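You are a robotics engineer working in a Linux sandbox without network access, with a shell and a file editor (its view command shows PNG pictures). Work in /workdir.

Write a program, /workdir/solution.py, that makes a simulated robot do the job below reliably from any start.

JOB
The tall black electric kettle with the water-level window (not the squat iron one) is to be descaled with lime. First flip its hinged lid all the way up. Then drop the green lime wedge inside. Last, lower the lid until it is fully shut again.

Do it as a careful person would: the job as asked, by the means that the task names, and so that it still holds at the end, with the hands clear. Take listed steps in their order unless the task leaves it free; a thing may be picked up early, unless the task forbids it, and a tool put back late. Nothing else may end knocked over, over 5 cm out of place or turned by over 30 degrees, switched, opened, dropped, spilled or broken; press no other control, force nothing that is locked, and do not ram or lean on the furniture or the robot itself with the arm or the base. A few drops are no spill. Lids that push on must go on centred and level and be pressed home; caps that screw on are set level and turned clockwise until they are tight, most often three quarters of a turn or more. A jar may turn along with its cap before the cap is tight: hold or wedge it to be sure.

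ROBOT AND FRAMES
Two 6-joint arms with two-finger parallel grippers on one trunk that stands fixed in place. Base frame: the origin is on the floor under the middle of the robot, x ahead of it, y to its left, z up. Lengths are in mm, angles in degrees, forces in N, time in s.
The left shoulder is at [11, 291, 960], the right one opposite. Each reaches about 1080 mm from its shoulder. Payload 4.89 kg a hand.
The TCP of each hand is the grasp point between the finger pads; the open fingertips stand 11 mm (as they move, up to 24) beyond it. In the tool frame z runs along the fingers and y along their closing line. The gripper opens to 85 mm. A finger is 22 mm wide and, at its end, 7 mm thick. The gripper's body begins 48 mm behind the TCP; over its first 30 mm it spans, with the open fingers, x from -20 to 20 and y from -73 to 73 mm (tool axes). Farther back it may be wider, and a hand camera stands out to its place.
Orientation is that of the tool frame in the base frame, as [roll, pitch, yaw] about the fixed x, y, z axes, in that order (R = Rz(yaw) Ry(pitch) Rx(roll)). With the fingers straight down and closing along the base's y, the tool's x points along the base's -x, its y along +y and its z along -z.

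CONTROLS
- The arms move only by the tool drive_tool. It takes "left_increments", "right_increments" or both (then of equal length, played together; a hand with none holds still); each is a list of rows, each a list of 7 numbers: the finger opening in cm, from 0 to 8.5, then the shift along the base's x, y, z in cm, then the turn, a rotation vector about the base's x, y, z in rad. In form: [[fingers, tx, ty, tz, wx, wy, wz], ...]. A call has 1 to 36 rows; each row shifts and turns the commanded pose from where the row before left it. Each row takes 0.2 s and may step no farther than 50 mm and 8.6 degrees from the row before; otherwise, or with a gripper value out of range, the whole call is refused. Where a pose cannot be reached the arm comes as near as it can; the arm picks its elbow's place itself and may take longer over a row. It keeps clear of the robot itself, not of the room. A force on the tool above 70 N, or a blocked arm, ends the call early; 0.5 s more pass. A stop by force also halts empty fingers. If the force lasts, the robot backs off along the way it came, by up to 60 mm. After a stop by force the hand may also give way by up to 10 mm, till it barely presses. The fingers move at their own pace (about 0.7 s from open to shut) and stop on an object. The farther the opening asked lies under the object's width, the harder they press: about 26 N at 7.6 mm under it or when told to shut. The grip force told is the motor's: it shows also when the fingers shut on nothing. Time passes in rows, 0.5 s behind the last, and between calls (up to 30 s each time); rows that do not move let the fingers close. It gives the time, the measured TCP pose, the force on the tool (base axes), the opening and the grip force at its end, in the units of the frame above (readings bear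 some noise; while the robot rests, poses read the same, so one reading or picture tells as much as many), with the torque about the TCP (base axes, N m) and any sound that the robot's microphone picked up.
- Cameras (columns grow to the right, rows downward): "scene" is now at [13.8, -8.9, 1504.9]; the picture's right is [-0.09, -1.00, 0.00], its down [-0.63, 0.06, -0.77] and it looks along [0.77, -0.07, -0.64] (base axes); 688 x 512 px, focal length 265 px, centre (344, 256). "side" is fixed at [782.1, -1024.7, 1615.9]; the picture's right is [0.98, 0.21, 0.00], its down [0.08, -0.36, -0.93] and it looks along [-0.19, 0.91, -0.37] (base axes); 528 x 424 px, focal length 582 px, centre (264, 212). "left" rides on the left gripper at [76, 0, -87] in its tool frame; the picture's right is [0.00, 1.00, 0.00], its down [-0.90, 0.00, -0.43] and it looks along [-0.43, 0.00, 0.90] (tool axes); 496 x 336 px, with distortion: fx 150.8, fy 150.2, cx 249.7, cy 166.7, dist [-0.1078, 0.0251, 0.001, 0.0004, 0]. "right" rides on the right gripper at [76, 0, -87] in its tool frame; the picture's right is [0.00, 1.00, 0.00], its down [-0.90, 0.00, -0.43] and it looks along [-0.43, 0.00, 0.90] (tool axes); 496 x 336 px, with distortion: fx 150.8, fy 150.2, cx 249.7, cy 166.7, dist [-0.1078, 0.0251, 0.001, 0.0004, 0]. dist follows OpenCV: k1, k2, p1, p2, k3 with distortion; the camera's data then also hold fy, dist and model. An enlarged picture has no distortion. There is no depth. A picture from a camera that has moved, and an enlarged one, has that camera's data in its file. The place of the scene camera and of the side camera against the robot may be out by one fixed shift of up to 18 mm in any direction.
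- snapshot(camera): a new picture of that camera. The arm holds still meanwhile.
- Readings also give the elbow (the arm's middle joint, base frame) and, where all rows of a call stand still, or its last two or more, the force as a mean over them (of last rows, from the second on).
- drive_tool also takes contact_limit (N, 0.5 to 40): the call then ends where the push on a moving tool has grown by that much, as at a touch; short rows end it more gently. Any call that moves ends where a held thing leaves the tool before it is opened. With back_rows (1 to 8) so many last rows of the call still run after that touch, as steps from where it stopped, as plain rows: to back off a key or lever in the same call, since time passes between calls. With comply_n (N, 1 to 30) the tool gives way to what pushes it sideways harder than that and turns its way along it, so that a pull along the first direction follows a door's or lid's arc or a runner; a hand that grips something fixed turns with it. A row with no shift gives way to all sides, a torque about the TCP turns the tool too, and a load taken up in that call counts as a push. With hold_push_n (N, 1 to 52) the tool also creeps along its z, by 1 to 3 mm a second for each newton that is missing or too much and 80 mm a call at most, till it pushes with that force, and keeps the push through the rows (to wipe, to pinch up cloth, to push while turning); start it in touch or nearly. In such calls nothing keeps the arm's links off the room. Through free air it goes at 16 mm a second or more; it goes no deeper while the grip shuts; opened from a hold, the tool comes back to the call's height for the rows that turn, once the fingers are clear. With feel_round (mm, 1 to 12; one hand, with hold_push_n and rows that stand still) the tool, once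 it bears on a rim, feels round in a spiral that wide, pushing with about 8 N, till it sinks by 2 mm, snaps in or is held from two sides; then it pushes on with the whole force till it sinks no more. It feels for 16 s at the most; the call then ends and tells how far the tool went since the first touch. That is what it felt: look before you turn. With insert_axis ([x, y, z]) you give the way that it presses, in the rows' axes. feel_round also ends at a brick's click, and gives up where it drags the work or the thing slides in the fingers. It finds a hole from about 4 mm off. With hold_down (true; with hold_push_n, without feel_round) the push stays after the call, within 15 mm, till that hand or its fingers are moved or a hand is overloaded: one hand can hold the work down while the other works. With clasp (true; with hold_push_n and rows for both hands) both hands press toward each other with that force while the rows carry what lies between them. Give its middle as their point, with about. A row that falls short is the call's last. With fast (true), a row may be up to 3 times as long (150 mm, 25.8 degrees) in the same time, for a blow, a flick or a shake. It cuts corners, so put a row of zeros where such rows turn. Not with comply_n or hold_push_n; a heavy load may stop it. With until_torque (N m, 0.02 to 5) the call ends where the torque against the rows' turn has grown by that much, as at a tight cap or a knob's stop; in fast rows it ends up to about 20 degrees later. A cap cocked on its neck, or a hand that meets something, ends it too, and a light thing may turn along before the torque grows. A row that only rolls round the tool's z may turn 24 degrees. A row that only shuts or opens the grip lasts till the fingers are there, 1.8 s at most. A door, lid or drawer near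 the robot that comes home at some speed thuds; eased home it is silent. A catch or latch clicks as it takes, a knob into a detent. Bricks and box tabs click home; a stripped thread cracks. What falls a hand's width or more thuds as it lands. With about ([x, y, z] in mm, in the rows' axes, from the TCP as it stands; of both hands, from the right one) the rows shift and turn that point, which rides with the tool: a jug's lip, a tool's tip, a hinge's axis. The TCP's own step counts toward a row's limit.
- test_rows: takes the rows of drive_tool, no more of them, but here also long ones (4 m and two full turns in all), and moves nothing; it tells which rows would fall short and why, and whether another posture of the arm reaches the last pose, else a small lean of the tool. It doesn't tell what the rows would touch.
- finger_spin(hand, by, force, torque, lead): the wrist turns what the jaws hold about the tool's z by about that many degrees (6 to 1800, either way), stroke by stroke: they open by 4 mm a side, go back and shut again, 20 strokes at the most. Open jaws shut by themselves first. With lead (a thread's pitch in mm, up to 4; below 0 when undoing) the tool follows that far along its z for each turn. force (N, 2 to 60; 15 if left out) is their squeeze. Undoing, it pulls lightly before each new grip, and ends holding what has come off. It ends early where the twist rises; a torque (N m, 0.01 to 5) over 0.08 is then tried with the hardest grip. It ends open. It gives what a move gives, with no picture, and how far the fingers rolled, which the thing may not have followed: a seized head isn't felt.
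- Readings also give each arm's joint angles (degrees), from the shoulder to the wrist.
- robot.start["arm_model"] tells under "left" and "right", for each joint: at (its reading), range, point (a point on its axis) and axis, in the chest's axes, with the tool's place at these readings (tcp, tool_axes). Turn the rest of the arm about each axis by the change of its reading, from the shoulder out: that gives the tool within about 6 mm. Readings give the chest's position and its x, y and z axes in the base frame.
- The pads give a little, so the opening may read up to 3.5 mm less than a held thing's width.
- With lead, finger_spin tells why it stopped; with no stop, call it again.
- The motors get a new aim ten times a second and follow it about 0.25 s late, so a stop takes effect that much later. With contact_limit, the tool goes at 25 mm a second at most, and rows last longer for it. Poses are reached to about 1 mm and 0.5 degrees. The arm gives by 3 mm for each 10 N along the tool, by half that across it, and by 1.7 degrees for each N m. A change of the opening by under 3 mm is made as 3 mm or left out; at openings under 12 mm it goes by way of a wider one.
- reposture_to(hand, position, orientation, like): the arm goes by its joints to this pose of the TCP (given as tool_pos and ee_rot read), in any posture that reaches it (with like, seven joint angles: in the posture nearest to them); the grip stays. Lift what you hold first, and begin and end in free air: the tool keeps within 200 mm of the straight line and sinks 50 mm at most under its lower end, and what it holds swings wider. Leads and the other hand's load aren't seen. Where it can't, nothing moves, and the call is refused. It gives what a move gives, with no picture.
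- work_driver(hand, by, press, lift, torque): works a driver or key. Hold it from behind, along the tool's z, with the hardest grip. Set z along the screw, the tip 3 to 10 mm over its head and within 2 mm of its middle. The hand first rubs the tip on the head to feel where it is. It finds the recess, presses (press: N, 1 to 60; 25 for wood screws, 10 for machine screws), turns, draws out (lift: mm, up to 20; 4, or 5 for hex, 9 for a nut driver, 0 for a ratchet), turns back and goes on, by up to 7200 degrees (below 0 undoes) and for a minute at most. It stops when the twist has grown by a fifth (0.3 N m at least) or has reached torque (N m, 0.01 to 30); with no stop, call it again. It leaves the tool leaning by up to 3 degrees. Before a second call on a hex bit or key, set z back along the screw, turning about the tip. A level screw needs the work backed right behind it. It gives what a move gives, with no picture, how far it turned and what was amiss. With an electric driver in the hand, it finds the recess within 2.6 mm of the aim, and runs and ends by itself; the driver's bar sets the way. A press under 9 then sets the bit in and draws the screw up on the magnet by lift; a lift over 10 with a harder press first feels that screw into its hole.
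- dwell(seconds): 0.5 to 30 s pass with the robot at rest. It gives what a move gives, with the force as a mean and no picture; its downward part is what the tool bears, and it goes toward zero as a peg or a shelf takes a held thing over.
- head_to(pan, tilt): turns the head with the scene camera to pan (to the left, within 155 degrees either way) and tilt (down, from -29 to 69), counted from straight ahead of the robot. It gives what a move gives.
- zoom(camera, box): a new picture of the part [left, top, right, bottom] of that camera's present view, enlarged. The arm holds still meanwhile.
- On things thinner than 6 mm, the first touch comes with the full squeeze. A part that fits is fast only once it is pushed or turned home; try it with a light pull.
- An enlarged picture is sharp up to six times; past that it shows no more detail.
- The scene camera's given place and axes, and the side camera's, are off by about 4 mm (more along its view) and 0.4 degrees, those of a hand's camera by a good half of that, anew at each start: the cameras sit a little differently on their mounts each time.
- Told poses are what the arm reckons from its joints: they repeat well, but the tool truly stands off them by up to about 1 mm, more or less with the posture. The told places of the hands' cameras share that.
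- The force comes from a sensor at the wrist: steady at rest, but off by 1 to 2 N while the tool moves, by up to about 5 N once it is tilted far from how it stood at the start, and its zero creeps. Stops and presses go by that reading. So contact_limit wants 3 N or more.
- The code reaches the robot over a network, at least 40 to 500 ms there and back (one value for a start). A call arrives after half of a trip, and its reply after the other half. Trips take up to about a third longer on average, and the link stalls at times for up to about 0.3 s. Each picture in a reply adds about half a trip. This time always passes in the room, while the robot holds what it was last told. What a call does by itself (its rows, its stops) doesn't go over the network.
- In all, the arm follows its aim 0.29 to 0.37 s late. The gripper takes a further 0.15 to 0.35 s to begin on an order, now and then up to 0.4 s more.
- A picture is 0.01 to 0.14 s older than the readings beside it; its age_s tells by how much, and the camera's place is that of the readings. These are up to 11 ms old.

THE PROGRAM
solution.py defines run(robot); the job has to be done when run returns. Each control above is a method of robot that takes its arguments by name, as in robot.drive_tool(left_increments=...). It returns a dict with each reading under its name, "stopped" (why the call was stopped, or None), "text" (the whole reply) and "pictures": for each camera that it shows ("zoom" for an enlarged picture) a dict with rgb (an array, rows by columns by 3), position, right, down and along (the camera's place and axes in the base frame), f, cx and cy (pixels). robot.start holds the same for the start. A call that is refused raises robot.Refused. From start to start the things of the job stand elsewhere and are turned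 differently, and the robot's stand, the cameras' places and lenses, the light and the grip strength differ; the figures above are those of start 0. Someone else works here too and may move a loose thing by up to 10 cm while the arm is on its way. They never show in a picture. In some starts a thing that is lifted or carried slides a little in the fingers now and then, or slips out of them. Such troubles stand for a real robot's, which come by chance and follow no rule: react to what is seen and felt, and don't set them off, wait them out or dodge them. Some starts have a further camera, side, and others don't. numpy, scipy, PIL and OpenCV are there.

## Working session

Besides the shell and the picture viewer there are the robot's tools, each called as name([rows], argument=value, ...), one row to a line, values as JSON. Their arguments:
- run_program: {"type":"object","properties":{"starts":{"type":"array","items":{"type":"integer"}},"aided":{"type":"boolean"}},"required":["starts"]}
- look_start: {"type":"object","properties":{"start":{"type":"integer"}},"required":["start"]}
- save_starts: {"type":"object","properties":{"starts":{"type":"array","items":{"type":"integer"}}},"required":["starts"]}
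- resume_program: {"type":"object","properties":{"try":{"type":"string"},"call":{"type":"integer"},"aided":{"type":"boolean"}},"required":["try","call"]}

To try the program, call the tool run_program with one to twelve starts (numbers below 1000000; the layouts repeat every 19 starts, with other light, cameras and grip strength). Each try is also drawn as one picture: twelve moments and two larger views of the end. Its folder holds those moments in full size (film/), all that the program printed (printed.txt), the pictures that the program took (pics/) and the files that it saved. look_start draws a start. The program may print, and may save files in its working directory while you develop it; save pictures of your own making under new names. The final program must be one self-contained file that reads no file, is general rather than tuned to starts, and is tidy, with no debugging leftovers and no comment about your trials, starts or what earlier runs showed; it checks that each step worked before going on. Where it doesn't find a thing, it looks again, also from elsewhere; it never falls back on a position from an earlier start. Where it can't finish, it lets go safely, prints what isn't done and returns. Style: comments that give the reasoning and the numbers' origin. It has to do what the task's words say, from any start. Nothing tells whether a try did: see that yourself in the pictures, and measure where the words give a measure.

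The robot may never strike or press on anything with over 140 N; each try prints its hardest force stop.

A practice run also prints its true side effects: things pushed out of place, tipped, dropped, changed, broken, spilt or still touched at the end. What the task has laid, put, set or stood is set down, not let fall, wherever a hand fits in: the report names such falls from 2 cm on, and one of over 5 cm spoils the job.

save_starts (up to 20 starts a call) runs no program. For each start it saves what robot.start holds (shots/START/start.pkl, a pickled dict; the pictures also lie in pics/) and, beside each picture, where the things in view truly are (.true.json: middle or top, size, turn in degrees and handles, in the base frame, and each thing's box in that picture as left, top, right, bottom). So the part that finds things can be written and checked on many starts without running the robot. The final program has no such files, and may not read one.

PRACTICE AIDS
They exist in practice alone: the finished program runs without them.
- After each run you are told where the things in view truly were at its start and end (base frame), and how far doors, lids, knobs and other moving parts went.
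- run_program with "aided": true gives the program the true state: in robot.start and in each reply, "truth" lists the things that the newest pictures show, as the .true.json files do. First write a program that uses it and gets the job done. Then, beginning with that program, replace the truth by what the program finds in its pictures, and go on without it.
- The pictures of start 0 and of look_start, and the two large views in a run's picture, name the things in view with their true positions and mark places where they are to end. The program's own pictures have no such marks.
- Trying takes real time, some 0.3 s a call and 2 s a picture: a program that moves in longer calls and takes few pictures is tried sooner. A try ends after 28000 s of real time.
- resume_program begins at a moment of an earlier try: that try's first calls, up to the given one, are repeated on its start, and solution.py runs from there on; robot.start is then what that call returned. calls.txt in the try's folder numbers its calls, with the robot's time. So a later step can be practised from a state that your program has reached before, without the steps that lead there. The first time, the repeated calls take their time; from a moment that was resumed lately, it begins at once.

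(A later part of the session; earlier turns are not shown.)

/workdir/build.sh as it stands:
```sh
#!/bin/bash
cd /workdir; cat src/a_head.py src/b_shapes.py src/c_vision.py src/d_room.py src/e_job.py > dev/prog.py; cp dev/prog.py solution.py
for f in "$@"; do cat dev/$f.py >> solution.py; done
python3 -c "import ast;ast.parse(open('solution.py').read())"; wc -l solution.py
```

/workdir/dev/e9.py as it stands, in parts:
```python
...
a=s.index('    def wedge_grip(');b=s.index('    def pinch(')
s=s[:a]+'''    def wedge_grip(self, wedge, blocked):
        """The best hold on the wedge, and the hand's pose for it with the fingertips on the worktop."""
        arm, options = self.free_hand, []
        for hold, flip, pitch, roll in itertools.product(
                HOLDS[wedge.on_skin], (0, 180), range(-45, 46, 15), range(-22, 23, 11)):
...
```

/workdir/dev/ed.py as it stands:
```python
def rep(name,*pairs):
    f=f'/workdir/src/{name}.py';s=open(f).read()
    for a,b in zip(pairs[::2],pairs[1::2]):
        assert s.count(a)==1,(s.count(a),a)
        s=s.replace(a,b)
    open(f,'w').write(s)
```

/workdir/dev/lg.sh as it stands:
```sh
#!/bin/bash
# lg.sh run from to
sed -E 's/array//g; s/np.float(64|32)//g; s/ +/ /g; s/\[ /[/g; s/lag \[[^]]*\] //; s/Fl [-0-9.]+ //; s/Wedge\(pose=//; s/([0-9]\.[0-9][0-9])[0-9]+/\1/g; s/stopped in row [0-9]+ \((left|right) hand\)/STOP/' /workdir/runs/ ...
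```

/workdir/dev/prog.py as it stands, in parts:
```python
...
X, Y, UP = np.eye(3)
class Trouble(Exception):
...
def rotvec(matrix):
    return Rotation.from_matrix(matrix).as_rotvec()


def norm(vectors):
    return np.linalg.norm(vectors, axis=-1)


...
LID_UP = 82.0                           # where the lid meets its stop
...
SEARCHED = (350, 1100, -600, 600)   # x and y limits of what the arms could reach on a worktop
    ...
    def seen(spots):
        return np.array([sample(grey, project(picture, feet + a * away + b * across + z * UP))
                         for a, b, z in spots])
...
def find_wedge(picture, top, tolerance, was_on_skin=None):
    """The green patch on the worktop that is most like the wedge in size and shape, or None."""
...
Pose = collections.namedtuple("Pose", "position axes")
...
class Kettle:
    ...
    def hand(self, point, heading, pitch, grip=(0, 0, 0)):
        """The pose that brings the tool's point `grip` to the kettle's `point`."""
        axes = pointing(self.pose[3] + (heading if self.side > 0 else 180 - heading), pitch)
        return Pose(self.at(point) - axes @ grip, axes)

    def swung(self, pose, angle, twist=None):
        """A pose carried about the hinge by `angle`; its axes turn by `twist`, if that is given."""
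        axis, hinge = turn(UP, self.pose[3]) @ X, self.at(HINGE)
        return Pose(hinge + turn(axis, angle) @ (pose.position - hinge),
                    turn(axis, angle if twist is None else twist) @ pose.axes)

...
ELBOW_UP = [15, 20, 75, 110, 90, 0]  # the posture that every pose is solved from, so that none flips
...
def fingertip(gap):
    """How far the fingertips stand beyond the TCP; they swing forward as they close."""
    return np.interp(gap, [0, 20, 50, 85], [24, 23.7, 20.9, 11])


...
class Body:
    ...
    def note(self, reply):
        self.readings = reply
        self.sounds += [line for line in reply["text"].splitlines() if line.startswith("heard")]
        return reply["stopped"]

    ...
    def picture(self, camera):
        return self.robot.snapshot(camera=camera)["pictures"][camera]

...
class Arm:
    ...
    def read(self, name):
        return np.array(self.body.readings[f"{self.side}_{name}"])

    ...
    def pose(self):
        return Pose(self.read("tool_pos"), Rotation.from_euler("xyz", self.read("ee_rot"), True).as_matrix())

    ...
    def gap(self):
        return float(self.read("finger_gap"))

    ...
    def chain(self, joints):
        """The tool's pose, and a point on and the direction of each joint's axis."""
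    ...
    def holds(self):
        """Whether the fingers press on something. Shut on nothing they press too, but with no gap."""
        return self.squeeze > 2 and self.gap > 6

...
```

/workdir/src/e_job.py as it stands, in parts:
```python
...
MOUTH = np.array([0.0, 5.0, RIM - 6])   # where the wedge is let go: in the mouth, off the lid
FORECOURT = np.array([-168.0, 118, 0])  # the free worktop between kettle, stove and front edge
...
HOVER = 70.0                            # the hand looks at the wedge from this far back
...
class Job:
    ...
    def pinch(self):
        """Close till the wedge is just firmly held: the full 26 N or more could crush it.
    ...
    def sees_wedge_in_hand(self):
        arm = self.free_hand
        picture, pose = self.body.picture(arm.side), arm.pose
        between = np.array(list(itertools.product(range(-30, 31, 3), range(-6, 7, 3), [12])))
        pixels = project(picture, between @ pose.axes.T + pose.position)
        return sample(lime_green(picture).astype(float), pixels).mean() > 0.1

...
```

```bash
cd /workdir && dev/lg.sh 028_start80 . ZZZ | awk '/pick_wedge/{n++} n>=1' | grep -v "fit_kettle" | cut -c1-150 | head -230
```

```text
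> pick_wedge 
 = wedge_grip (0, ([682.2, 62.6, 936.1]), [-0.0, -0.0, -1.0], (0.0))
 83.1 l 24 [682.9 63.1 1006.4] F [0.1 0.4 0. ] gap 47.2 0.1 
 ~ find_wedge ([679. , 66.7, 914.9, 72.7]), on_skin=False, misfit=(1.80))
 = wedge_grip (0, ([679. , 66.7, 936.1]), [-0.0, -0.0, -1.0], (0.0))
 84.3 l 1 [678.8 66.3 1005.9] F [0.2 0.4 0.2] gap 47.2 0.0 
 ~ find_wedge ([679.3, 66.5, 914.9, 73.1]), on_skin=False, misfit=(1.44))
 89.3 l 21 [679. 66.3 936.4] F [-0.4 0.5 1.2] gap 47.6 0.3 STOP: the force on the tool changed 
 = approach -0.34
 90.2 l 1 [679. 66.3 939.3] F [-0.2 0.3 0.3] gap 47.2 0.1 
 91.6 l 1 [679. 66.3 939.4] F [-0.2 0.8 0.3] gap 34.4 0.0 
 93.2 l 1 [679. 66.3 939.4] F [-0.1 1. 0.4] gap 31.2 0.0 
 96.0 l 1 [679. 66.3 939.4] F [-0.1 1.1 -0.1] gap 28.4 0.0 
 98.7 l 1 [679. 66.3 939.4] F [-0.2 0.9 0.4] gap 25.2 0.0 
 101.4 l 1 [679. 66.3 939.3] F [-0.3 0.8 0.4] gap 23.9 3.1 
 103.9 l 1 [679. 66.3 939.3] F [-0.3 0.7 0.2] gap 23.2 11.3 
 107.3 l 8 [678.7 66.7 1009.6] F [0.1 0.3 -0.5] gap 23.2 11.8 
 = sees_wedge_in_hand True
 = wedge_grip (0, ([925.6, 48. , 983.6]), [0.18, -0.26, -0.95], (0.19))
 112.8 l 18 [912.9 66.4 1048.9] F [-1.4 0. -0.4] gap 22.8 10.2 
 117.5 l 19 [925.1 47.5 984.1] F [-1.1 0.3 -0.4] gap 22.8 10.1 
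 = approach -0.42
 119.0 l 1 [925.1 47.5 984. ] F [-1.4 0.4 0.1] gap 47.2 0.0 
 121.2 l 7 [911.9 66.1 1050.4] F [-1.2 0.2 -0.6] gap 47.2 0.1 
> search_wedge 
> park 
 128.0 l 30 [350.4 399.7 1219.9] F [0.1 0.3 0.5] gap 47.2 0.1 
 129.9 r 1 [349.3 -399.7 1220.7] F [0.3 0.1 -0.1] gap 85.3 0.0 
 ~ find_wedge ([933.8, 9.7, 926.9, 84.8]), on_skin=False, misfit=(3.30))
 ~ find_wedge ([924.4, 4.4, 926.9, 261.7]), on_skin=True, misfit=(2.20))
> pick_wedge 
 = wedge_grip (0, ([924.3, 19.7, 943.1]), [0.03, -0.72, -0.69], (0.19))
 140.3 l 31 [921.4 70.3 991.5] F [-1.6 -0.1 0.1] gap 51.2 0.1 
 ~ find_wedge None
> let_go 
> search_wedge 
> park 
 147.4 l 31 [350.5 400.4 1220.6] F [0.1 -0.1 -0.1] gap 51.2 0.0 
 148.4 r 1 [350.3 -400.4 1219.5] F [0.2 0. 0.3] gap 85.3 0.1 
 ~ find_wedge ([935.1, 10.4, 926.9, 84.5]), on_skin=False, misfit=(2.94))
 ~ find_wedge ([924.3, 4.3, 926.9, 261. ]), on_skin=True, misfit=(2.18))
> pick_wedge 
 = wedge_grip (0, ([924.2, 19.7, 943.1]), [0.02, -0.72, -0.69], (0.19))
 158.8 l 31 [921.8 69.5 991.4] F [-2.5 -0.4 -0.3] gap 51.2 0.0 
 ~ find_wedge None
> let_go 
> search_wedge 
> park 
 165.9 l 31 [350.8 400.1 1219.6] F [0.4 0.3 -0.2] gap 51.2 0.0 
 166.9 r 1 [350. -400.4 1219.8] F [-0.5 0.2 0.1] gap 85.3 0.2 
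 ~ find_wedge ([933.4, 10.2, 926.9, 85. ]), on_skin=False, misfit=(2.94))
 ~ find_wedge ([924.3, 4.4, 926.9, 261.1]), on_skin=True, misfit=(2.20))
> pick_wedge 
 = wedge_grip (0, ([924.3, 19.8, 943.1]), [0.02, -0.72, -0.69], (0.19))
 177.3 l 31 [922.5 70.1 991.6] F [-1.7 0.2 -0.5] gap 51.2 0.0 
 ~ find_wedge None
> let_go 
> search_wedge 
> park 
 184.5 l 31 [349.4 400.2 1220.5] F [0.2 0. 0.2] gap 51.2 0.1 
 185.4 r 1 [350.1 -399.6 1221.1] F [0.5 0.2 -0.2] gap 85.3 0.0 
 ~ find_wedge ([933.2, 9.9, 926.9, 81.1]), on_skin=False, misfit=(3.29))
 ~ find_wedge ([924.4, 4.4, 926.9, 261.4]), on_skin=True, misfit=(2.24))
> pick_wedge 
 = wedge_grip (0, ([924.3, 19.8, 943.1]), [0.03, -0.72, -0.69], (0.19))
 196.0 l 31 [922. 69.9 991.9] F [-1.5 0.1 -0.3] gap 51.2 0.1 
 ~ find_wedge None
> let_go 
> search_wedge 
> park 
 203.2 l 31 [350.3 400.3 1220.5] F [0.1 -0.3 0.1] gap 51.2 0.2 
 204.2 r 1 [350.1 -400.5 1219.8] F [0.4 0.3 -0.2] gap 85.3 0.0 
 ~ find_wedge ([942.6, 5.5, 926.9, 224.7]), on_skin=False, misfit=(3.49))
 ~ find_wedge ([922.5, 6.6, 926.9, 262.9]), on_skin=True, misfit=(1.67))
> pick_wedge 
 = wedge_grip (0, ([921. , 16.8, 944.1]), [0.1, -0.52, -0.85], (0.19))
 214.5 l 30 [913.7 52.8 1003.2] F [-2. -0.1 0.1] gap 51.2 0.0 
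 ~ find_wedge ([931.5, 17.2, 914.9, 77.5]), on_skin=True, misfit=(2.85))
 = wedge_grip (0, ([928.9, 23.5, 944.1]), [0.05, -0.52, -0.85], (0.19))
 218.1 l 3 [925.2 59.9 1004. ] F [-1.5 -0.3 -0.2] gap 51.2 0.1 
 ~ find_wedge ([934.2, 19.5, 914.9, 95.9]), on_skin=True, misfit=(2.78))
 = wedge_grip (90, ([936.1, 24.5, 946.6]), [0.29, -0.33, -0.9], (0.37))
 222.6 l 11 [915.6 47.9 1009.4] F [-1.9 -0.5 -0.6] gap 76.0 0.1 
 ~ find_wedge ([935.8, 14.9, 914.9, 95.4]), on_skin=True, misfit=(1.69))
 227.6 l 21 [935.5 24. 946.3] F [-2.4 -0.1 0.7] gap 76.4 0.0 STOP: the force on the tool changed 
 = approach 0.20
 228.6 l 1 [935.5 24.1 948.3] F [-2.4 0.2 -0.3] gap 76.0 0.2 
 230.1 l 1 [935.5 24. 948.3] F [-2. 0. -0.3] gap 63.1 0.0 
 231.8 l 1 [935.5 24. 948.3] F [-1.8 0.1 -0.2] gap 60.1 0.1 
 234.4 l 1 [935.5 24. 948.3] F [-2.2 -0.3 -0.3] gap 57.3 0.1 
 237.2 l 1 [935.5 24.1 948.3] F [-2. -0.1 -0.1] gap 54.0 0.0 
 239.9 l 1 [935.5 24. 948.3] F [-1.9 0.1 -0.3] gap 51.2 0.0 
 242.6 l 1 [935.5 24.1 948.3] F [-2.3 -0.2 -0.4] gap 48.0 0.1 
 245.2 l 1 [935.5 24. 948.3] F [-2.2 -0.1 0. ] gap 44.8 0.1 
 248.0 l 1 [935.5 24.1 948.3] F [-2.1 0. -0.3] gap 42.0 0.1 
 250.7 l 1 [935.5 24.1 948.5] F [-2.1 -0.5 0.1] gap 39.2 0.2 
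 253.4 l 1 [935.4 24.2 949.3] F [-2. -0.2 1.8] gap 36.4 0.8 
 256.1 l 1 [935.1 24. 950.4] F [-2.7 -0.8 2.6] gap 33.2 2.0 
 258.4 l 1 [934.6 24.7 950.9] F [-1.7 -0.5 3.8] gap 30.8 2.6 
 262.0 l 1 [935.7 25.3 951.6] F [-1.3 -0.4 1.4] gap 27.6 1.9 STOP: the held thing left the tool; 
 264.5 l 1 [935.7 25.6 952.5] F [-1.4 0.7 2.2] gap 23.7 2.2 
 266.9 l 1 [935.6 25.8 952.3] F [-1.7 0.7 2.8] gap 22.0 3.2 
 270.0 l 1 [936.2 26.3 953.4] F [-0.9 2.6 4. ] gap 19.6 3.0 
 272.4 l 1 [936.5 26.5 953.7] F [-0.8 2.9 4.5] gap 18.1 10.7 
 274.5 l 1 [936.5 26.6 953.7] F [-1.1 0.3 2.3] gap 18.1 10.1 
 275.9 l 8 [925.1 38.9 985.6] F [-2.5 -0.7 -1. ] gap 14.8 0.0 STOP: the held thing left the tool; 
> let_go 
> search_wedge 
> park 
 282.6 l 29 [350.4 399.8 1219.6] F [0.3 0.6 0.1] gap 14.8 0.1 
 283.5 r 1 [350.1 -400.5 1219.9] F [0.2 1. 0.2] gap 85.3 0.1 
 ~ find_wedge ([925.4, 22.2, 926.9, 59.2]), on_skin=False, misfit=(1.76))
 ~ find_wedge ([912.3, 14.5, 926.9, 246.8]), on_skin=True, misfit=(1.39))
> pick_wedge 
 = wedge_grip (0, ([906.8, 21.9, 948.2]), [0.23, -0.38, -0.9], (0.37))
 293.9 l 30 [890. 48.9 1010.3] F [-2.2 -0.2 -0.4] gap 50.8 0.1 
 ~ find_wedge ([917.8, 26.1, 914.9, 83.6]), on_skin=True, misfit=(2.23))
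 = wedge_grip (0, ([913.7, 26.6, 943.6]), [0.15, -0.28, -0.95], (0.19))
 297.5 l 4 [903. 46.2 1010.6] F [-1.1 0.4 -0.3] gap 50.8 0.1 
 ~ find_wedge ([917.1, 25.2, 914.9, 85.7]), on_skin=True, misfit=(2.07))
 302.6 l 21 [914.3 25.4 943.4] F [-1.5 0.5 1. ] gap 50.8 0.0 STOP: the force on the tool changed 
 = approach 0.57
 303.5 l 1 [914.4 25.5 944. ] F [-1.4 0.2 -0.8] gap 50.8 0.0 
 304.9 l 1 [914.4 25.6 944.1] F [-1. 0.1 0.1] gap 37.9 0.0 
 306.5 l 1 [914.4 25.6 944.1] F [-0.9 0.2 -0.2] gap 34.9 0.0 
 309.2 l 1 [914.4 25.6 944.1] F [-1. 0.1 -0.2] gap 31.6 0.1 
 311.9 l 1 [914.4 25.6 944.1] F [-0.7 0.3 0.1] gap 28.8 0.3 
 314.8 l 1 [914.4 25.6 944.2] F [-0.7 0.2 0.2] gap 28.0 5.4 
 317.2 l 1 [914.4 25.6 944.2] F [-1. 0.2 0.2] gap 27.2 11.8 
 320.5 l 7 [902.5 45.4 1010.5] F [-1.4 0.5 -1. ] gap 27.2 12.0 
 = sees_wedge_in_hand True
 = wedge_grip (0, ([760.6, -23.4, 977.8]), [0.2, -0.17, -0.97], (0.0))
 327.3 l 29 [747.5 -11. 1045.3] F [-0.7 0.1 -0.3] gap 27.2 12.6 
 331.8 l 19 [761.5 -23. 976.9] F [-1.7 0.4 0.2] gap 27.2 12.3 
 = approach 1.01
 333.2 l 1 [761.5 -23. 976.9] F [-1. 0.2 -0.1] gap 51.2 0.1 
 335.3 l 7 [746.9 -10.7 1044.3] F [-0.9 0. -0.1] gap 51.2 0.1 
> search_wedge 
> park 
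 340.5 l 22 [350.1 399.7 1220.4] F [-0.1 0.1 0.3] gap 51.2 0.1 
 341.4 r 1 [350.1 -400.4 1219.9] F [0.2 0.9 -0.1] gap 85.3 0.1 
 ~ find_wedge ([673.7, -29.8, 926.9, 135.1]), on_skin=False, misfit=(1.64))
 ~ find_wedge ([670.4, -30.1, 926.9, 131.4]), on_skin=False, misfit=(0.58))
> pick_wedge 
 = wedge_grip (0, ([672.2, -25.9, 936.1]), [0.0, -0.0, -1.0], (0.0))
 348.3 l 23 [672.3 -26.7 1006. ] F [0.1 0.8 0.2] gap 47.2 0.1 
 ~ find_wedge ([669.3, -25. , 914.9, 128.9]), on_skin=False, misfit=(1.33))
 = wedge_grip (0, ([669.3, -25. , 936.1]), [0.0, -0.0, -1.0], (0.0))
 349.4 l 1 [669.4 -24.4 1005.4] F [0.2 0.1 0. ] gap 47.2 0.1 
 ~ find_wedge ([669.1, -24.6, 914.9, 129.2]), on_skin=False, misfit=(1.36))
 354.4 l 21 [668.8 -25.6 936.3] F [-0.2 0.3 1.3] gap 47.2 0.4 STOP: the force on the tool changed 
 = approach -0.24
 355.4 l 1 [668.8 -25.5 939.1] F [0.2 0.2 -0.4] gap 47.2 0.1 
 356.8 l 1 [668.8 -25.6 939.1] F [0. 0.3 -0.5] gap 34.4 0.0 
 358.4 l 1 [668.8 -25.6 939.2] F [-0.1 0.1 -0.3] gap 31.2 0.1 
 361.1 l 1 [668.8 -25.6 939.2] F [-0.4 0.5 -0.1] gap 28.4 0.1 
 363.8 l 1 [668.8 -25.6 939.2] F [0.1 0.3 0. ] gap 25.2 0.0 
 366.5 l 1 [668.8 -25.6 939.2] F [0. 0.3 -0.3] gap 23.9 2.8 
 368.7 l 1 [668.8 -25.6 939.2] F [-0.1 0.4 -0.2] gap 23.2 11.4 
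 372.0 l 7 [668.7 -25.6 1009.2] F [0.2 0.8 -0.7] gap 23.2 11.3 
 = sees_wedge_in_hand True
 = wedge_grip (0, ([570.8, -183.8, 940.1]), [-0.0, -0.0, -1.0], (0.0))
 378.9 l 30 [571.2 -184. 1010.4] F [0.3 0.2 0. ] gap 22.8 10.6 
 383.4 l 19 [570.7 -184.3 940.7] F [-0.6 0.3 2.2] gap 22.8 10.1 
 = approach -0.64
 385.0 l 1 [570.7 -184.3 939.6] F [-0.3 0.3 0.3] gap 47.2 0.0 
 387.3 l 8 [570.5 -184.2 1009.8] F [0. 0.5 -0.4] gap 47.2 0.1 
> search_wedge 
> park 
 394.1 l 30 [349.8 400. 1219.1] F [0.2 0.3 0.1] gap 47.2 0.1 
 395.1 r 1 [350.1 -400.4 1219.9] F [-0.2 -0.1 -0.4] gap 85.3 0.1 
 ~ find_wedge ([571. , -191.2, 926.9, 23.4]), on_skin=False, misfit=(1.77))
 ~ find_wedge ([568.4, -193.1, 926.9, 24.5]), on_skin=False, misfit=(0.73))
> pick_wedge 
 = wedge_grip (0, ([570.2, -188.9, 936.1]), [0.0, 0.0, -1.0], (0.0))
 402.7 l 27 [569.9 -188.5 1006.7] F [-0.1 0.4 0.3] gap 47.2 0.1 
 ~ find_wedge ([568.8, -186. , 914.9, 29.6]), on_skin=False, misfit=(1.36))
 = wedge_grip (0, ([568.8, -186. , 936.1]), [0.0, 0.0, -1.0], (0.0))
 404.0 l 1 [569.2 -186. 1006.2] F [0. 0.8 0.4] gap 47.2 0.2 
 ~ find_wedge ([569.1, -185.9, 914.9, 30. ]), on_skin=False, misfit=(1.36))
 409.1 l 21 [568.4 -186.2 936.4] F [0.2 -0.1 1.6] gap 47.2 0.1 STOP: the force on the tool changed 
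 = approach -0.34
 410.1 l 1 [568.3 -186.2 939.4] F [-0.2 0.7 0. ] gap 47.2 0.0 
 411.4 l 1 [568.1 -186.1 939.2] F [-0.1 0.4 0.1] gap 35.1 0.0 
 413.1 l 1 [568.1 -186.1 939.2] F [-0.1 0.5 0.3] gap 32.1 0.1 
 415.8 l 1 [568.1 -186.1 939.2] F [-0.3 0.3 -0.1] gap 28.8 0.1 
 418.5 l 1 [568. -186.1 939.2] F [-0.2 0.6 -0.1] gap 26.0 0.1 
 421.2 l 1 [568. -186.1 939.3] F [-0.5 0.3 -0.1] gap 23.9 4.1 
 423.0 l 8 [568. -186.5 946.3] F [-0.2 0.7 0. ] gap 23.9 2.9 STOP: the held thing left the tool; 
> let_go 
 426.9 l 32 [643.2 -84.6 976.5] F [-0.5 0.1 0.2] gap 22.4 0.1 STOP: the held thing left the tool; 
> let_go 
> search_wedge 
> park 
 432.4 l 24 [350.2 399.8 1219.5] F [0.3 0.2 0.5] gap 22.4 0.1 
 433.4 r 1 [350.1 -400.4 1219.9] F [0. 1. -0.1] gap 85.3 0.1 
 ~ find_wedge ([644.5, -103.6, 926.9, 369.4]), on_skin=False, misfit=(1.78))
 ~ find_wedge ([641.5, -105.7, 926.9, 9.5]), on_skin=False, misfit=(0.47))
> pick_wedge 
 = wedge_grip (90, ([644.6, -109.4, 928.5]), [0.0, -0.0, -1.0], (0.0))
 440.4 l 24 [643.6 -110.3 998.7] F [-0.3 0.2 0.2] gap 76.0 0.0 
 ~ find_wedge ([640.6, -97.4, 914.9, 14.2]), on_skin=False, misfit=(1.46))
 = wedge_grip (90, ([642.6, -105.2, 928.5]), [0.0, -0.0, -1.0], (0.0))
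 441.6 l 1 [643.1 -104.5 998.1] F [0.1 0.2 0.2] gap 76.0 0.1 
 ~ find_wedge ([640.7, -97.9, 914.9, 13.9]), on_skin=False, misfit=(1.32))
 446.7 l 21 [642.5 -105.4 929.3] F [0.1 -0.1 1.3] gap 76.0 0.8 STOP: the force on the tool changed 
 = approach -0.83
 447.6 l 1 [642.6 -105.3 936.9] F [0.1 0.3 0.2] gap 76.0 0.0 
 449.0 l 1 [642.7 -105.3 936.9] F [0.1 0.2 0. ] gap 63.1 0.1 
 450.6 l 1 [642.7 -105.3 936.9] F [-0.1 0.3 0.2] gap 60.1 0.1 
 453.3 l 1 [642.7 -105.3 936.9] F [0. 0.3 0.1] gap 56.8 0.1 
 456.0 l 1 [642.7 -105.3 936.9] F [0. 0.4 0.4] gap 54.0 0.0 
 458.7 l 1 [642.7 -105.3 937. ] F [0. 0.4 0.4] gap 51.9 2.0 
 461.0 l 1 [642.7 -105.3 937.1] F [0. 0.4 0.3] gap 50.8 8.1 
 464.4 l 8 [642.8 -105.6 1006.5] F [0. 0.2 -0.4] gap 50.8 8.0 
 = sees_wedge_in_hand True
 = wedge_grip (90, ([842. , 159.9, 932.5]), [0.0, -0.0, -1.0], (0.0))
 468.6 l 16 [841.4 160.1 1002.8] F [-0.2 -0.1 0.1] gap 50.8 7.9 
 473.1 l 19 [842.4 160.1 936.8] F [-0.4 0.2 1.3] gap 50.8 7.6 STOP: the force on the tool changed 
 = approach -4.33
 474.7 l 1 [842.4 160.1 936.8] F [-0.2 0.4 0.4] gap 75.2 0.0 
 477.1 l 8 [842.2 160. 1006.6] F [-0.1 0. -0.1] gap 75.2 0.0 
> search_wedge 
> park 
 483.1 l 26 [350.2 400.3 1219.6] F [-0.2 0. 0. ] gap 75.2 0.0 
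 484.0 r 1 [349.9 -400.2 1220. ] F [-0.1 1. -0.1] gap 85.3 0.2 
 ~ find_wedge ([840. , 165. , 926.9, 10. ]), on_skin=False, misfit=(2.58))
 ~ find_wedge ([837.5, 161. , 926.9, 16.5]), on_skin=False, misfit=(0.37))
> pick_wedge 
 = wedge_grip (90, ([841.6, 157.5, 928.5]), [0.0, -0.0, -1.0], (0.0))
```

```bash
cd /workdir && cat > solution.py <<'EOF'
def run(robot):
    def show(tag, r):
        print(tag, r["t"], r["left_finger_gap"], r["left_finger_force"], r["left_tool_pos"], r["left_wrist_force"], r.get("stopped"))
    show("start", robot.start)
    show("close", robot.drive_tool(left_increments=[[2.25,0,0,0,0,0,0]]))
    for _ in range(4):
        show("dwell", robot.dwell(seconds=0.5))
    show("same", robot.drive_tool(left_increments=[[2.25,0,0,0,0,0,0]]))
    show("dwell", robot.dwell(seconds=0.5))
    r = robot.drive_tool(left_increments=[[2.25,-0.17,0.15,0.85,0,0,0]]*8)
    show("lift", r)
    print(r["text"][:600])
    for _ in range(2):
        show("dwell", robot.dwell(seconds=0.5))
    robot.snapshot(camera="left")
EOF
```

```text
(no output)
```

resume_program(try="028_start58", call=124)

```text
start 58: the program ran to its end; ended at 240 s after 11 calls; force stops 0; side effects: lime wedge is still touched; picture: runs/029_start58/film.png
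truly, at the start (base frame, mm): kettle lid middle [871.0, 15.0, 1130.0], turned to -0.0 degrees (shut 0.0, open 82.0); lime wedge middle [623.0, 79.0, 928.0], turned -104.0 degrees; kettle middle [870.0, -13.0, 1029.0], turned -90.0 degrees
truly, at the end (base frame, mm): kettle lid middle [871.0, -35.0, 1187.0], turned to 82.0 degrees (shut 0.0, open 82.0); lime wedge middle [748.0, 107.0, 996.0], turned -45.0 degrees; kettle middle [870.0, -13.0, 1029.0], turned -90.0 degrees; kettle switch middle [774.0, -37.0, 953.0], turned to 0.0 degrees (shut 0.0, open 14.0); kettle base middle [870.0, 18.0, 926.0], turned -90.0 degrees; pan drawer middle [726.0, 75.0, 764.0], slid to 0.0 (shut 0.0, open 400.0); darjeeling tea jar middle [1040.0, 245.0, 996.0], turned -104.0 degrees; green jar lid middle [1040.0, 245.0, 1078.0], turned -104.0 degrees; kettle base cord middle [1069.0, -25.0, 945.0]; right pan grate middle [803.0, 460.0, 928.0], turned -90.0 degrees; burner cap middle [669.0, 464.0, 924.0], turned -90.0 degrees; kettle base plug middle [1123.0, -50.0, 1070.0], turned -90.0 degrees; burner cap middle [939.0, 474.0, 924.0], turned -90.0 degrees; iron kettle lid middle [950.0, 495.0, 1031.0], turned -90.0 degrees; iron kettle handle middle [950.0, 495.0, 1089.0], turned to -0.0 degrees (shut -105.0, open 105.0); cast iron kettle middle [953.0, 515.0, 989.0], turned 82.0 degrees
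truly, parts that move: kettle lid turns from 0 (shut) to 82 (open) degrees: -0 at the start, -0 to 82 on the way, 82 at the end; large front burner knob turns from 0 (shut) to 170 (open) degrees: 0 at the start, 0 to 0 on the way, 0 at the end; kettle switch turns from 0 (shut) to 14 (open) degrees: 0 at the start, 0 to 0 on the way, 0 at the end; cooker wall switch slides from 0 (shut) to 16 (open) mm: 16 at the start, 16 to 16 on the way, 16 at the end; iron kettle handle turns from -105 (shut) to 105 (open) degrees: -0 at the start, -0 to -0 on the way, -0 at the end; pan drawer slides from 0 (shut) to 400 (open) mm: 0 at the start, 0 to 0 on the way, 0 at the end
start 225.5 25.9 0.1 [762.2, 93.7, 941.9] [0.1, 0.6, 0.3] None
close 227.2 28.2 0.1 [762.2, 93.7, 941.9] [0.0, 0.2, 0.1] None
dwell 228.5 23.0 9.4 [762.2, 93.7, 941.8] [0.3, 0.4, 0.3] None
dwell 229.8 23.7 2.9 [762.2, 93.7, 941.8] [0.1, 0.5, -0.1] None
dwell 231.0 23.7 2.5 [762.2, 93.7, 941.8] [0.4, 0.4, 0.0] None
dwell 232.2 23.7 2.5 [762.2, 93.7, 941.8] [0.1, 0.2, 0.0] None
same 232.9 23.7 3.1 [762.2, 93.7, 941.8] [0.2, 0.3, -0.1] stopped in row 1 (left hand): the held thing left the tool; the commanded pose is now the measured one
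dwell 234.2 23.7 2.7 [762.2, 93.7, 941.8] [0.4, 0.4, 0.0] None
lift 236.7 23.7 2.8 [749.0, 106.1, 1010.1] [0.4, 0.0, -0.1] None
t: 236.7
left_tool_pos: [749.0, 106.1, 1010.1]
left_ee_rot: [179.7, 15.3, 137.6]
left_wrist_force: [0.4, 0.0, -0.1]
left_torque: [-0.02, 0.03, -0.04]
left_finger_gap: 23.7
left_finger_force: 2.8
left_joint angles: [11.9, 29.5, 0.0, 76.7, 119.6, 82.5, -29.6]
left_elbow: [264.0, 370.2, 1330.1]
right_tool_pos: [349.9, -399.7, 1219.8]
right_ee_rot: [-179.9, -0.2, -180.0]
right_wrist_force: [0.1, 0.4, -0.3]
right_torque: [-0.06, 0.0, 0.02]
right_finger_gap: 85.1
right_finger_force: 0.1
right_joint angles: [-23.3, -29.6, 0.0, 99.9, 70.1, 90.1, -23.4]
right_elbow: [-130.1, -330.0, 1329.2]
left joints
dwell 238.0 23.7 2.9 [749.0, 106.1, 1009.8] [0.3, 0.3, -0.4] None
dwell 239.2 23.7 2.9 [749.0, 106.1, 1009.9] [0.2, -0.1, -0.1] None
```

```bash
cd /workdir && dev/lg.sh 028_start80 . ZZZ | awk '/^ 484.0/{on=1} on' | grep -v "fit_kettle" | grep -v "gap 85" | cut -c1-130 | head -120; cat runs/028_start80/printed.txt | tail -22
```

```text
 ~ find_wedge ([840. , 165. , 926.9, 10. ]), on_skin=False, misfit=(2.58))
 ~ find_wedge ([837.5, 161. , 926.9, 16.5]), on_skin=False, misfit=(0.37))
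> pick_wedge 
 = wedge_grip (90, ([841.6, 157.5, 928.5]), [0.0, -0.0, -1.0], (0.0))
 491.7 l 26 [841. 157.4 998.8] F [-0.3 0.3 0.1] gap 75.2 0.0 
 ~ find_wedge ([837.9, 168.3, 914.9, 20.2]), on_skin=False, misfit=(1.43))
 = wedge_grip (90, ([840.6, 160.8, 928.5]), [0.0, -0.0, -1.0], (0.0))
 492.9 l 1 [840.9 160.3 998.5] F [-0.7 0.5 -0.1] gap 75.2 0.1 
 ~ find_wedge ([837.8, 167.6, 914.9, 20.2]), on_skin=False, misfit=(1.17))
 497.9 l 21 [840.4 161.1 929.6] F [-0.2 0.1 1.6] gap 75.2 0.5 STOP: the force on the tool changed 
 = approach -1.13
 498.9 l 1 [840.4 161. 937. ] F [-0.2 -0.1 -0.1] gap 75.2 0.1 
 500.1 l 1 [840.5 160.9 937.1] F [-0.1 -0.2 0. ] gap 63.1 0.0 
 501.7 l 1 [840.5 160.9 937.1] F [-0.3 -0.5 0. ] gap 60.3 0.0 
 504.4 l 1 [840.5 160.9 937.2] F [-0.1 -0.2 -0.2] gap 57.3 0.0 
 507.1 l 1 [840.5 160.9 937.2] F [-0.1 -0.1 -0.1] gap 54.0 0.0 
 509.8 l 1 [840.5 160.9 937.2] F [-0.3 0. 0. ] gap 51.9 1.0 
 512.0 l 1 [840.5 160.9 937.4] F [-0.3 0.1 0.3] gap 50.8 7.5 
 514.9 l 1 [840.5 160.9 937.4] F [-0.2 0.1 0.2] gap 50.0 12.8 
 518.1 l 7 [840.5 160.9 1007.3] F [-0.4 0.4 -0.5] gap 50.0 13.4 
 = sees_wedge_in_hand True
 = wedge_grip (90, ([869.8, 39.6, 972.2]), [-0.0, -0.5, -0.87], (0.0))
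 521.6 l 10 [870.1 74.5 1032.8] F [-1.6 0.2 -0.4] gap 50.0 12.6 
 526.1 l 19 [869.5 40.1 971.4] F [-1.3 0.2 0.1] gap 50.0 13.2 
 = approach 0.38
 527.5 l 1 [869.5 40. 971.3] F [-1.1 0.3 0.2] gap 74.1 0.0 
 529.6 l 7 [869.7 75.6 1032.8] F [-1.5 0.2 -0.4] gap 74.1 0.0 
> search_wedge 
> park 
 535.8 l 27 [349.8 399.9 1219.9] F [-0.2 0.8 0. ] gap 74.1 0.1 
 ~ find_wedge ([870.1, 19.5, 926.9, -3.2]), on_skin=False, misfit=(2.64))
 ~ find_wedge ([865.8, 16.7, 926.9, 7.5]), on_skin=False, misfit=(0.42))
> pick_wedge 
 = wedge_grip (90, ([867.9, 18.6, 932.3]), [0.09, -0.7, -0.71], (0.0))
 546.1 l 26 [861.3 67.7 981.2] F [-2.2 0.1 0.1] gap 77.1 0.1 
 ~ find_wedge ([868.1, 20.3, 914.9, 6.9]), on_skin=False, misfit=(1.15))
 551.1 l 21 [869. 19.7 933.4] F [-3. 1.6 4.7] gap 73.6 5.2 STOP: the force on the tool changed 
 = approach -1.46
 552.7 l 1 [869. 20.3 937.7] F [-2.7 0.3 -0.4] gap 76.0 0.0 
 554.0 l 1 [867.9 20.3 938.3] F [-5.6 0.8 0.8] gap 63.6 1.9 
 555.7 l 1 [867.5 20.3 938.5] F [-6.7 1.1 0.5] gap 60.8 2.5 
 558.4 l 1 [867.4 20.4 938.5] F [-7.1 1.3 0.8] gap 58.0 3.1 
 561.0 l 1 [868.6 20. 937.4] F [-2.6 -0.4 -0.6] gap 58.0 0.0 STOP: the held thing left the tool; 
 563.8 l 1 [868.2 19.9 937. ] F [-1.7 -0.1 -0.4] gap 60.8 0.0 
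 567.0 l 7 [861.4 68.7 986.8] F [-2.6 0.1 -0.9] gap 51.9 1.3 
> let_go 
> search_wedge 
> park 
 571.0 l 26 [593. 339.1 1203.4] F [-1. 0.2 -0.1] gap 51.2 0.0 STOP: the held thing left the tool; ['heard: thud'] 
> let_go 
> search_wedge 
> park 
 573.7 l 10 [349.8 399.6 1220. ] F [-0.3 0.3 0.1] gap 51.2 0.1 
 ~ find_wedge ([559. , 331.6, 926.9, 110.7]), on_skin=False, misfit=(2.78))
 ~ find_wedge ([525.5, 311.8, 926.9, 265.1]), on_skin=False, misfit=(2.97))
> pick_wedge 
 = wedge_grip (0, ([527.3, 316. , 936.1]), [-0.0, -0.0, -1.0], (0.0))
 580.0 l 13 [526.8 316.1 1005.9] F [0. 0.4 0. ] gap 48.0 0.0 
 ~ find_wedge ([561.6, 331.7, 914.9, -43.6]), on_skin=False, misfit=(1.25))
 = wedge_grip (0, ([561.6, 331.7, 936.1]), [0.0, -0.0, -1.0], (0.0))
 582.8 l 9 [561.9 331.9 1006.3] F [-1.3 -0.1 0.2] gap 48.0 0.1 
 ~ find_wedge ([562. , 328.9, 914.9, -43.5]), on_skin=False, misfit=(2.52))
 586.3 l 21 [561.8 331.8 966.2] F [0.1 0.5 1.2] gap 48.0 0.4 STOP: the force on the tool changed 
 = approach -30.14
 588.6 l 8 [561.3 331.8 1035.9] F [-0.9 0.1 -0.2] gap 48.0 0.0 
 = wedge_grip (90, ([556.5, 323.1, 928.5]), [-0.0, -0.0, -1.0], (0.0))
 592.5 l 15 [557.1 322.5 998.9] F [-0.8 0.1 0.5] gap 76.0 0.0 
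 ~ find_wedge ([558.8, 335.9, 914.9, 320.3]), on_skin=False, misfit=(0.89))
 = wedge_grip (90, ([553.7, 329.7, 928.5]), [-0.0, -0.0, -1.0], (0.0))
 593.7 l 1 [553.9 329.3 998.2] F [-0.4 -0.2 -0.1] gap 76.0 0.1 
 ~ find_wedge ([559.7, 335.3, 914.9, 319.9]), on_skin=False, misfit=(0.71))
 597.1 l 21 [553.5 330.1 959.4] F [-1.3 1.1 1.8] gap 76.4 0.1 STOP: the force on the tool changed 
 = approach -30.93
 599.3 l 7 [553.3 330.1 1029.2] F [-0.8 -0.1 -0.2] gap 76.0 0.0 
 = wedge_grip (0, ([559.9, 335.2, 938.2]), [-0.2, 0.17, -0.97], (0.0))
 603.4 l 16 [573.4 323.2 1005.8] F [0.4 0.2 0.7] gap 47.2 0.2 
 ~ find_wedge ([560.5, 331.2, 914.9, 312.7]), on_skin=False, misfit=(2.06))
 606.8 l 21 [566.7 330.2 968.5] F [0.7 0.3 1.8] gap 47.2 0.0 STOP: the force on the tool changed 
 = approach -31.46
 609.0 l 7 [579.3 318.6 1036.3] F [0.5 -0.1 -0.1] gap 47.2 0.1 
 = wedge_grip (90, ([554.6, 325.8, 928.5]), [0.0, 0.0, -1.0], (0.0))
 612.5 l 13 [554.9 325.6 998.4] F [0. 0.2 0.8] gap 76.0 0.1 
 ~ find_wedge ([554.5, 328.9, 914.9, 128.1]), on_skin=False, misfit=(1.30))
 = wedge_grip (90, ([560.8, 333.8, 928.5]), [0.0, 0.0, -1.0], (0.0))
 613.7 l 1 [560.8 333.8 998.5] F [-0.3 -0.3 -0.2] gap 76.0 0.1 
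 ~ find_wedge ([555.4, 328. , 914.9, 126.9]), on_skin=False, misfit=(1.25))
 617.1 l 21 [560.8 333.7 959.6] F [-0.3 0.3 1.8] gap 76.4 0.2 STOP: the force on the tool changed 
 = approach -31.13
 619.3 l 7 [560.4 333.9 1029.8] F [-0.8 0.3 0.1] gap 76.4 0.0 
 = wedge_grip (0, ([555.4, 328. , 936.1]), [-0.0, 0.0, -1.0], (0.0))
 623.1 l 15 [555.9 327.9 1005. ] F [0.3 0.6 0.5] gap 47.2 0.0 
 ~ find_wedge ([552.8, 332.8, 914.9, 133.8]), on_skin=False, misfit=(1.96))
 626.6 l 21 [555.6 327.9 966.1] F [-0.8 -0.3 1.3] gap 47.2 0.0 STOP: the force on the tool changed 
 = approach -30.04
 629.0 l 8 [555.1 327.7 1036. ] F [0.1 -0.1 -0.3] gap 47.2 0.1 
> let_go 
> search_wedge 
> park 
 634.8 l 25 [350. 400.1 1219.7] F [0.1 0.6 0.3] gap 47.2 0.0 
 ~ find_wedge ([560.9, 330.9, 926.9, 115.2]), on_skin=False, misfit=(2.88))
 ~ find_wedge ([558.6, 328.5, 926.9, 117.3]), on_skin=False, misfit=(3.29))
> pick_wedge 
 = wedge_grip (90, ([567.5, 336.3, 928.5]), [0.0, 0.0, -1.0], (0.0))
 640.9 l 14 [567.1 336.4 998.8] F [-0.2 -0.3 -0.1] gap 76.4 0.0 
 ~ find_wedge ([554.9, 326.7, 914.9, 123.7]), on_skin=False, misfit=(1.25))
 = wedge_grip (90, ([561.5, 331.1, 928.5]), [0.0, 0.0, -1.0], (0.0))
 642.3 l 2 [561.6 331.6 998. ] F [-0.3 0.2 -0.3] gap 76.4 0.1 
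 ~ find_wedge ([556. , 327.9, 914.9, 127.6]), on_skin=False, misfit=(1.11))
 645.7 l 21 [561.9 330.5 959.3] F [0. 0.3 0.8] gap 76.4 0.0 STOP: the force on the tool changed 
 = approach -30.83
 648.0 l 8 [561.5 330.5 1028.3] F [-0.6 -0.1 0. ] gap 76.4 0.0 
 = wedge_grip (0, ([556. , 327.9, 936.1]), [0.0, -0.0, -1.0], (0.0))
 651.9 l 15 [556.5 328.2 1006.1] F [0.2 0.4 0.8] gap 47.2 0.1 
 ~ find_wedge ([562. , 329.4, 914.9, -46.8]), on_skin=False, misfit=(1.98))
 = wedge_grip (0, ([562. , 329.4, 936.1]), [0.0, -0.0, -1.0], (0.0))
 653.1 l 1 [561.7 329.5 1006.3] F [0. 0.6 0.3] gap 47.2 0.0 
 ~ find_wedge ([561.6, 329.7, 914.9, -43.7]), on_skin=False, misfit=(2.26))
 656.5 l 21 [562. 329.5 966.3] F [0. 0.4 2. ] gap 47.2 0.0 STOP: the force on the tool changed 
 = approach -30.24
 658.9 l 8 [561.8 329.1 1036.4] F [-0.2 -0.2 -0.1] gap 47.2 0.0 
put -110 60 140 40
  seen [-198.   57.    0.  131.] False
  got 23.2 11.3 lean [-0.  0. -1.]
put -300 -100 30 4
  seen [-300. -106.    0.   24.] False
  trouble stopped in row 1 (left hand): the held thing left the tool; the commanded pose is now the measured one
drop the wedge in: stopped in row 16 (left hand): the held thing left the tool; the commanded pose is now the measured one
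  seen [-227.  -19.    0.    9.] False
  got 50.8 8.0 lean [ 0. -0. -1.]
put -30 250 20 4
  seen [-31. 248.   0.  16.] False
  got 50.0 13.4 lean [ 0. -0. -1.]
put 0 128 0 40
drop the wedge in: the wedge is not in the fingers
drop the wedge in: stopped in row 17 (left hand): the held thing left the tool; the commanded pose is now the measured one
drop the wedge in: the hand does not get down round the wedge
drop the wedge in: the hand does not get down round the wedge
drop the wedge in: the hand does not get down round the wedge
drop the wedge in: the hand does not get down round the wedge
drop the wedge in: the hand does not get down round the wedge
done: clear the hands
NOT DONE: drop the wedge in; shut the lid
```

```bash
cd /workdir && cat dev/ed.py; for d in runs/02[1-8]_*; do if [ -f $d/log.txt ]; then n=$(grep -c "held thing left" $d/log.txt); [ $n -gt 0 ] && echo $d $n; fi; done
```

```text
def rep(name,*pairs):
    f=f'/workdir/src/{name}.py';s=open(f).read()
    for a,b in zip(pairs[::2],pairs[1::2]):
        assert s.count(a)==1,(s.count(a),a)
        s=s.replace(a,b)
    open(f,'w').write(s)
runs/021_start27 1
runs/024_start48 1
runs/024_start50 1
runs/025_start58 1
runs/025_start61 1
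runs/025_start66 1
runs/025_start74 1
runs/026_start112 15
runs/026_start58 18
runs/026_start93 1
runs/027_start112 4
runs/027_start67 1
runs/028_start58 1
runs/028_start77 1
runs/028_start80 6
```

```bash
cd /workdir/dev && python3 - <<'EOF'
from ed import rep
rep('e_job',
"""            self.body.note(self.body.robot.dwell(seconds=0.5))
""",
"""            self.body.note(self.body.robot.dwell(seconds=3))    # they may overshoot before they settle
""",
"""        if not (self.free_hand.holds() and self.sees_wedge_in_hand()):
""",
"""        if not self.sees_wedge_in_hand():
""",
"""        if arm.holds():
            goal, back = self.kettle.hand(FORECOURT, -45, 90, grip=[0, 0, fingertip(arm.gap)]), HOVER * UP
""",
"""        if arm.holds():
            self.pinch()
            goal, back = self.kettle.hand(FORECOURT, -45, 90, grip=[0, 0, fingertip(arm.gap)]), HOVER * UP
""")
rep('d_room',
'''        """Whether the fingers press on something. Shut on nothing they press too, but with no gap."""
        return self.squeeze > 2 and self.gap > 6
''',
'''        """Whether the fingers press on something; 1 N is above the noise and still carries the wedge.

        Shut on nothing they press too, but with no gap.
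        """
        return self.squeeze > 1 and self.gap > 6
''')
EOF
cd /workdir && ./build.sh && awk 'length>108{print FILENAME": "FNR": "length": "$0}' src/*.py; python3 -m pyflakes solution.py 2>&1 | head
```

```text
1070 solution.py
src/c_vision.py: 120: 109:     inside = np.percentile(seen([(0, b, z) for b in (-50, -25, 0, 25, 50) for z in (-30, 20, 80, 140, 200)]),
src/c_vision.py: 237: 111:         if 200 < area < 2500 and SEARCHED[0] < place[0] < SEARCHED[1] and SEARCHED[2] < place[1] < SEARCHED[3]:
src/d_room.py: 144: 109:         return Pose(self.read("tool_pos"), Rotation.from_euler("xyz", self.read("ee_rot"), True).as_matrix())
src/d_room.py: 171: 112:         return Pose(axes @ self.tool.position + shift, axes @ self.tool.axes), np.array(pivots), np.array(spins)
src/d_room.py: 177: 116:         joints = min((np.r_[ELBOW_UP[:5], roll] for roll in np.arange(-180.0, 180, 45)), key=lambda j: norm(off(j)))
src/d_room.py: 180: 118:             error = np.r_[pose.position - now.position, 300 * rotvec(pose.axes @ now.axes.T)]   # 300 mm to the radian
src/e_job.py: 209: 110:             onward = self.kettle.swung(grip, reached + 1).position - self.kettle.swung(grip, reached).position
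src/e_job.py: 266: 111:             if any(joints is None for joints in ends) or any(norm(rotvec(axes @ a.T)) < 0.15 for a in blocked):
src/e_job.py: 285: 109:             before, wedge = wedge, find_wedge(self.body.picture(arm.side), self.kettle.top, 5, wedge.on_skin)
src/e_job.py: 344: 114:         goal, back = self.kettle.hand(MOUTH + (12 * UP if arm.gap > 40 else 0), -45, 42, grip=[0, 0, 12]), 50 * UP
python3.13: No module named pyflakes
```

```bash
cd /workdir/dev && python3 - <<'EOF'
from ed import rep
rep('c_vision',
"""    inside = np.percentile(seen([(0, b, z) for b in (-50, -25, 0, 25, 50) for z in (-30, 20, 80, 140, 200)]),
                           75, axis=0)
""",
"""    wall = [(0, b, z) for b in (-50, -25, 0, 25, 50) for z in (-30, 20, 80, 140, 200)]
    inside = np.percentile(seen(wall), 75, axis=0)
""",
"""        if 200 < area < 2500 and SEARCHED[0] < place[0] < SEARCHED[1] and SEARCHED[2] < place[1] < SEARCHED[3]:
""",
"""        in_reach = SEARCHED[0] < place[0] < SEARCHED[1] and SEARCHED[2] < place[1] < SEARCHED[3]
        if in_reach and 200 < area < 2500:
""")
rep('d_room',
"""        return Pose(self.read("tool_pos"), Rotation.from_euler("xyz", self.read("ee_rot"), True).as_matrix())
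""",
"""        rotation = Rotation.from_euler("xyz", self.read("ee_rot"), degrees=True)
        return Pose(self.read("tool_pos"), rotation.as_matrix())
""",
"""        return Pose(axes @ self.tool.position + shift, axes @ self.tool.axes), np.array(pivots), np.array(spins)
""",
"""        tool = Pose(axes @ self.tool.position + shift, axes @ self.tool.axes)
        return tool, np.array(pivots), np.array(spins)
""",
'''        """Joint angles for a pose by damped least squares, or None if it is out of easy reach."""
        def off(joints):
            return rotvec(pose.axes @ self.chain(joints)[0].axes.T)
        joints = min((np.r_[ELBOW_UP[:5], roll] for roll in np.arange(-180.0, 180, 45)), key=lambda j: norm(off(j)))
''',
'''        """Joint angles for a pose by damped least squares, or None if it is out of easy reach.

        A radian of turn counts as 300 mm, about the length from the wrist to the fingertips.
        """
        seeds = [np.r_[ELBOW_UP[:5], roll] for roll in np.arange(-180.0, 180, 45)]
        joints = min(seeds, key=lambda seed: norm(rotvec(pose.axes @ self.chain(seed)[0].axes.T)))
''',
"""300 * rotvec(pose.axes @ now.axes.T)]   # 300 mm to the radian
""",
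"""300 * rotvec(pose.axes @ now.axes.T)]
""")
rep('e_job',
"""            onward = self.kettle.swung(grip, reached + 1).position - self.kettle.swung(grip, reached).position
            if (free - arm.force) @ onward / norm(onward) > 6 and reached > LID_UP - 5:
""",
"""            here, ahead = (self.kettle.swung(grip, reached + more).position for more in (0, 1))
            if (free - arm.force) @ (ahead - here) / norm(ahead - here) > 6 and reached > LID_UP - 5:
""",
"""            if any(joints is None for joints in ends) or any(norm(rotvec(axes @ a.T)) < 0.15 for a in blocked):
                continue
""",
"""            tried = any(norm(rotvec(axes @ other.T)) < 0.15 for other in blocked)
            if tried or any(joints is None for joints in ends):
                continue
""",
"""            before, wedge = wedge, find_wedge(self.body.picture(arm.side), self.kettle.top, 5, wedge.on_skin)
""",
"""            before = wedge
            wedge = find_wedge(self.body.picture(arm.side), self.kettle.top, 5, before.on_skin)
""",
"""        goal, back = self.kettle.hand(MOUTH + (12 * UP if arm.gap > 40 else 0), -45, 42, grip=[0, 0, 12]), 50 * UP
""",
"""        place = MOUTH + (12 * UP if arm.gap > 40 else 0)
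        goal, back = self.kettle.hand(place, -45, 42, grip=[0, 0, 12]), 50 * UP
""")
EOF
cd /workdir && ./build.sh && awk 'length>108{print FILENAME": "FNR": "length": "$0}' src/*.py
python3 - <<'EOF'
import ast,re
s=open('/workdir/solution.py').read(); t=ast.parse(s)
names=set()
for n in ast.walk(t):
    if isinstance(n,(ast.FunctionDef,ast.ClassDef)): names.add(n.name)
    if isinstance(n,ast.Name) and isinstance(n.ctx,ast.Store): names.add(n.id)
    if isinstance(n,ast.Attribute) and isinstance(n.ctx,ast.Store): names.add(n.attr)
    if isinstance(n,ast.arg): names.add(n.arg)
for k in sorted(names):
    if len(re.findall(r'\b'+k+r'\b',s))<2: print('unused',k)
print(re.findall(r'(?i).*\b(?:trial|earlier|debug|truth|start \d|run \d).*',s))
EOF
./build.sh hook
```

```text
1078 solution.py
[]
1113 solution.py
```

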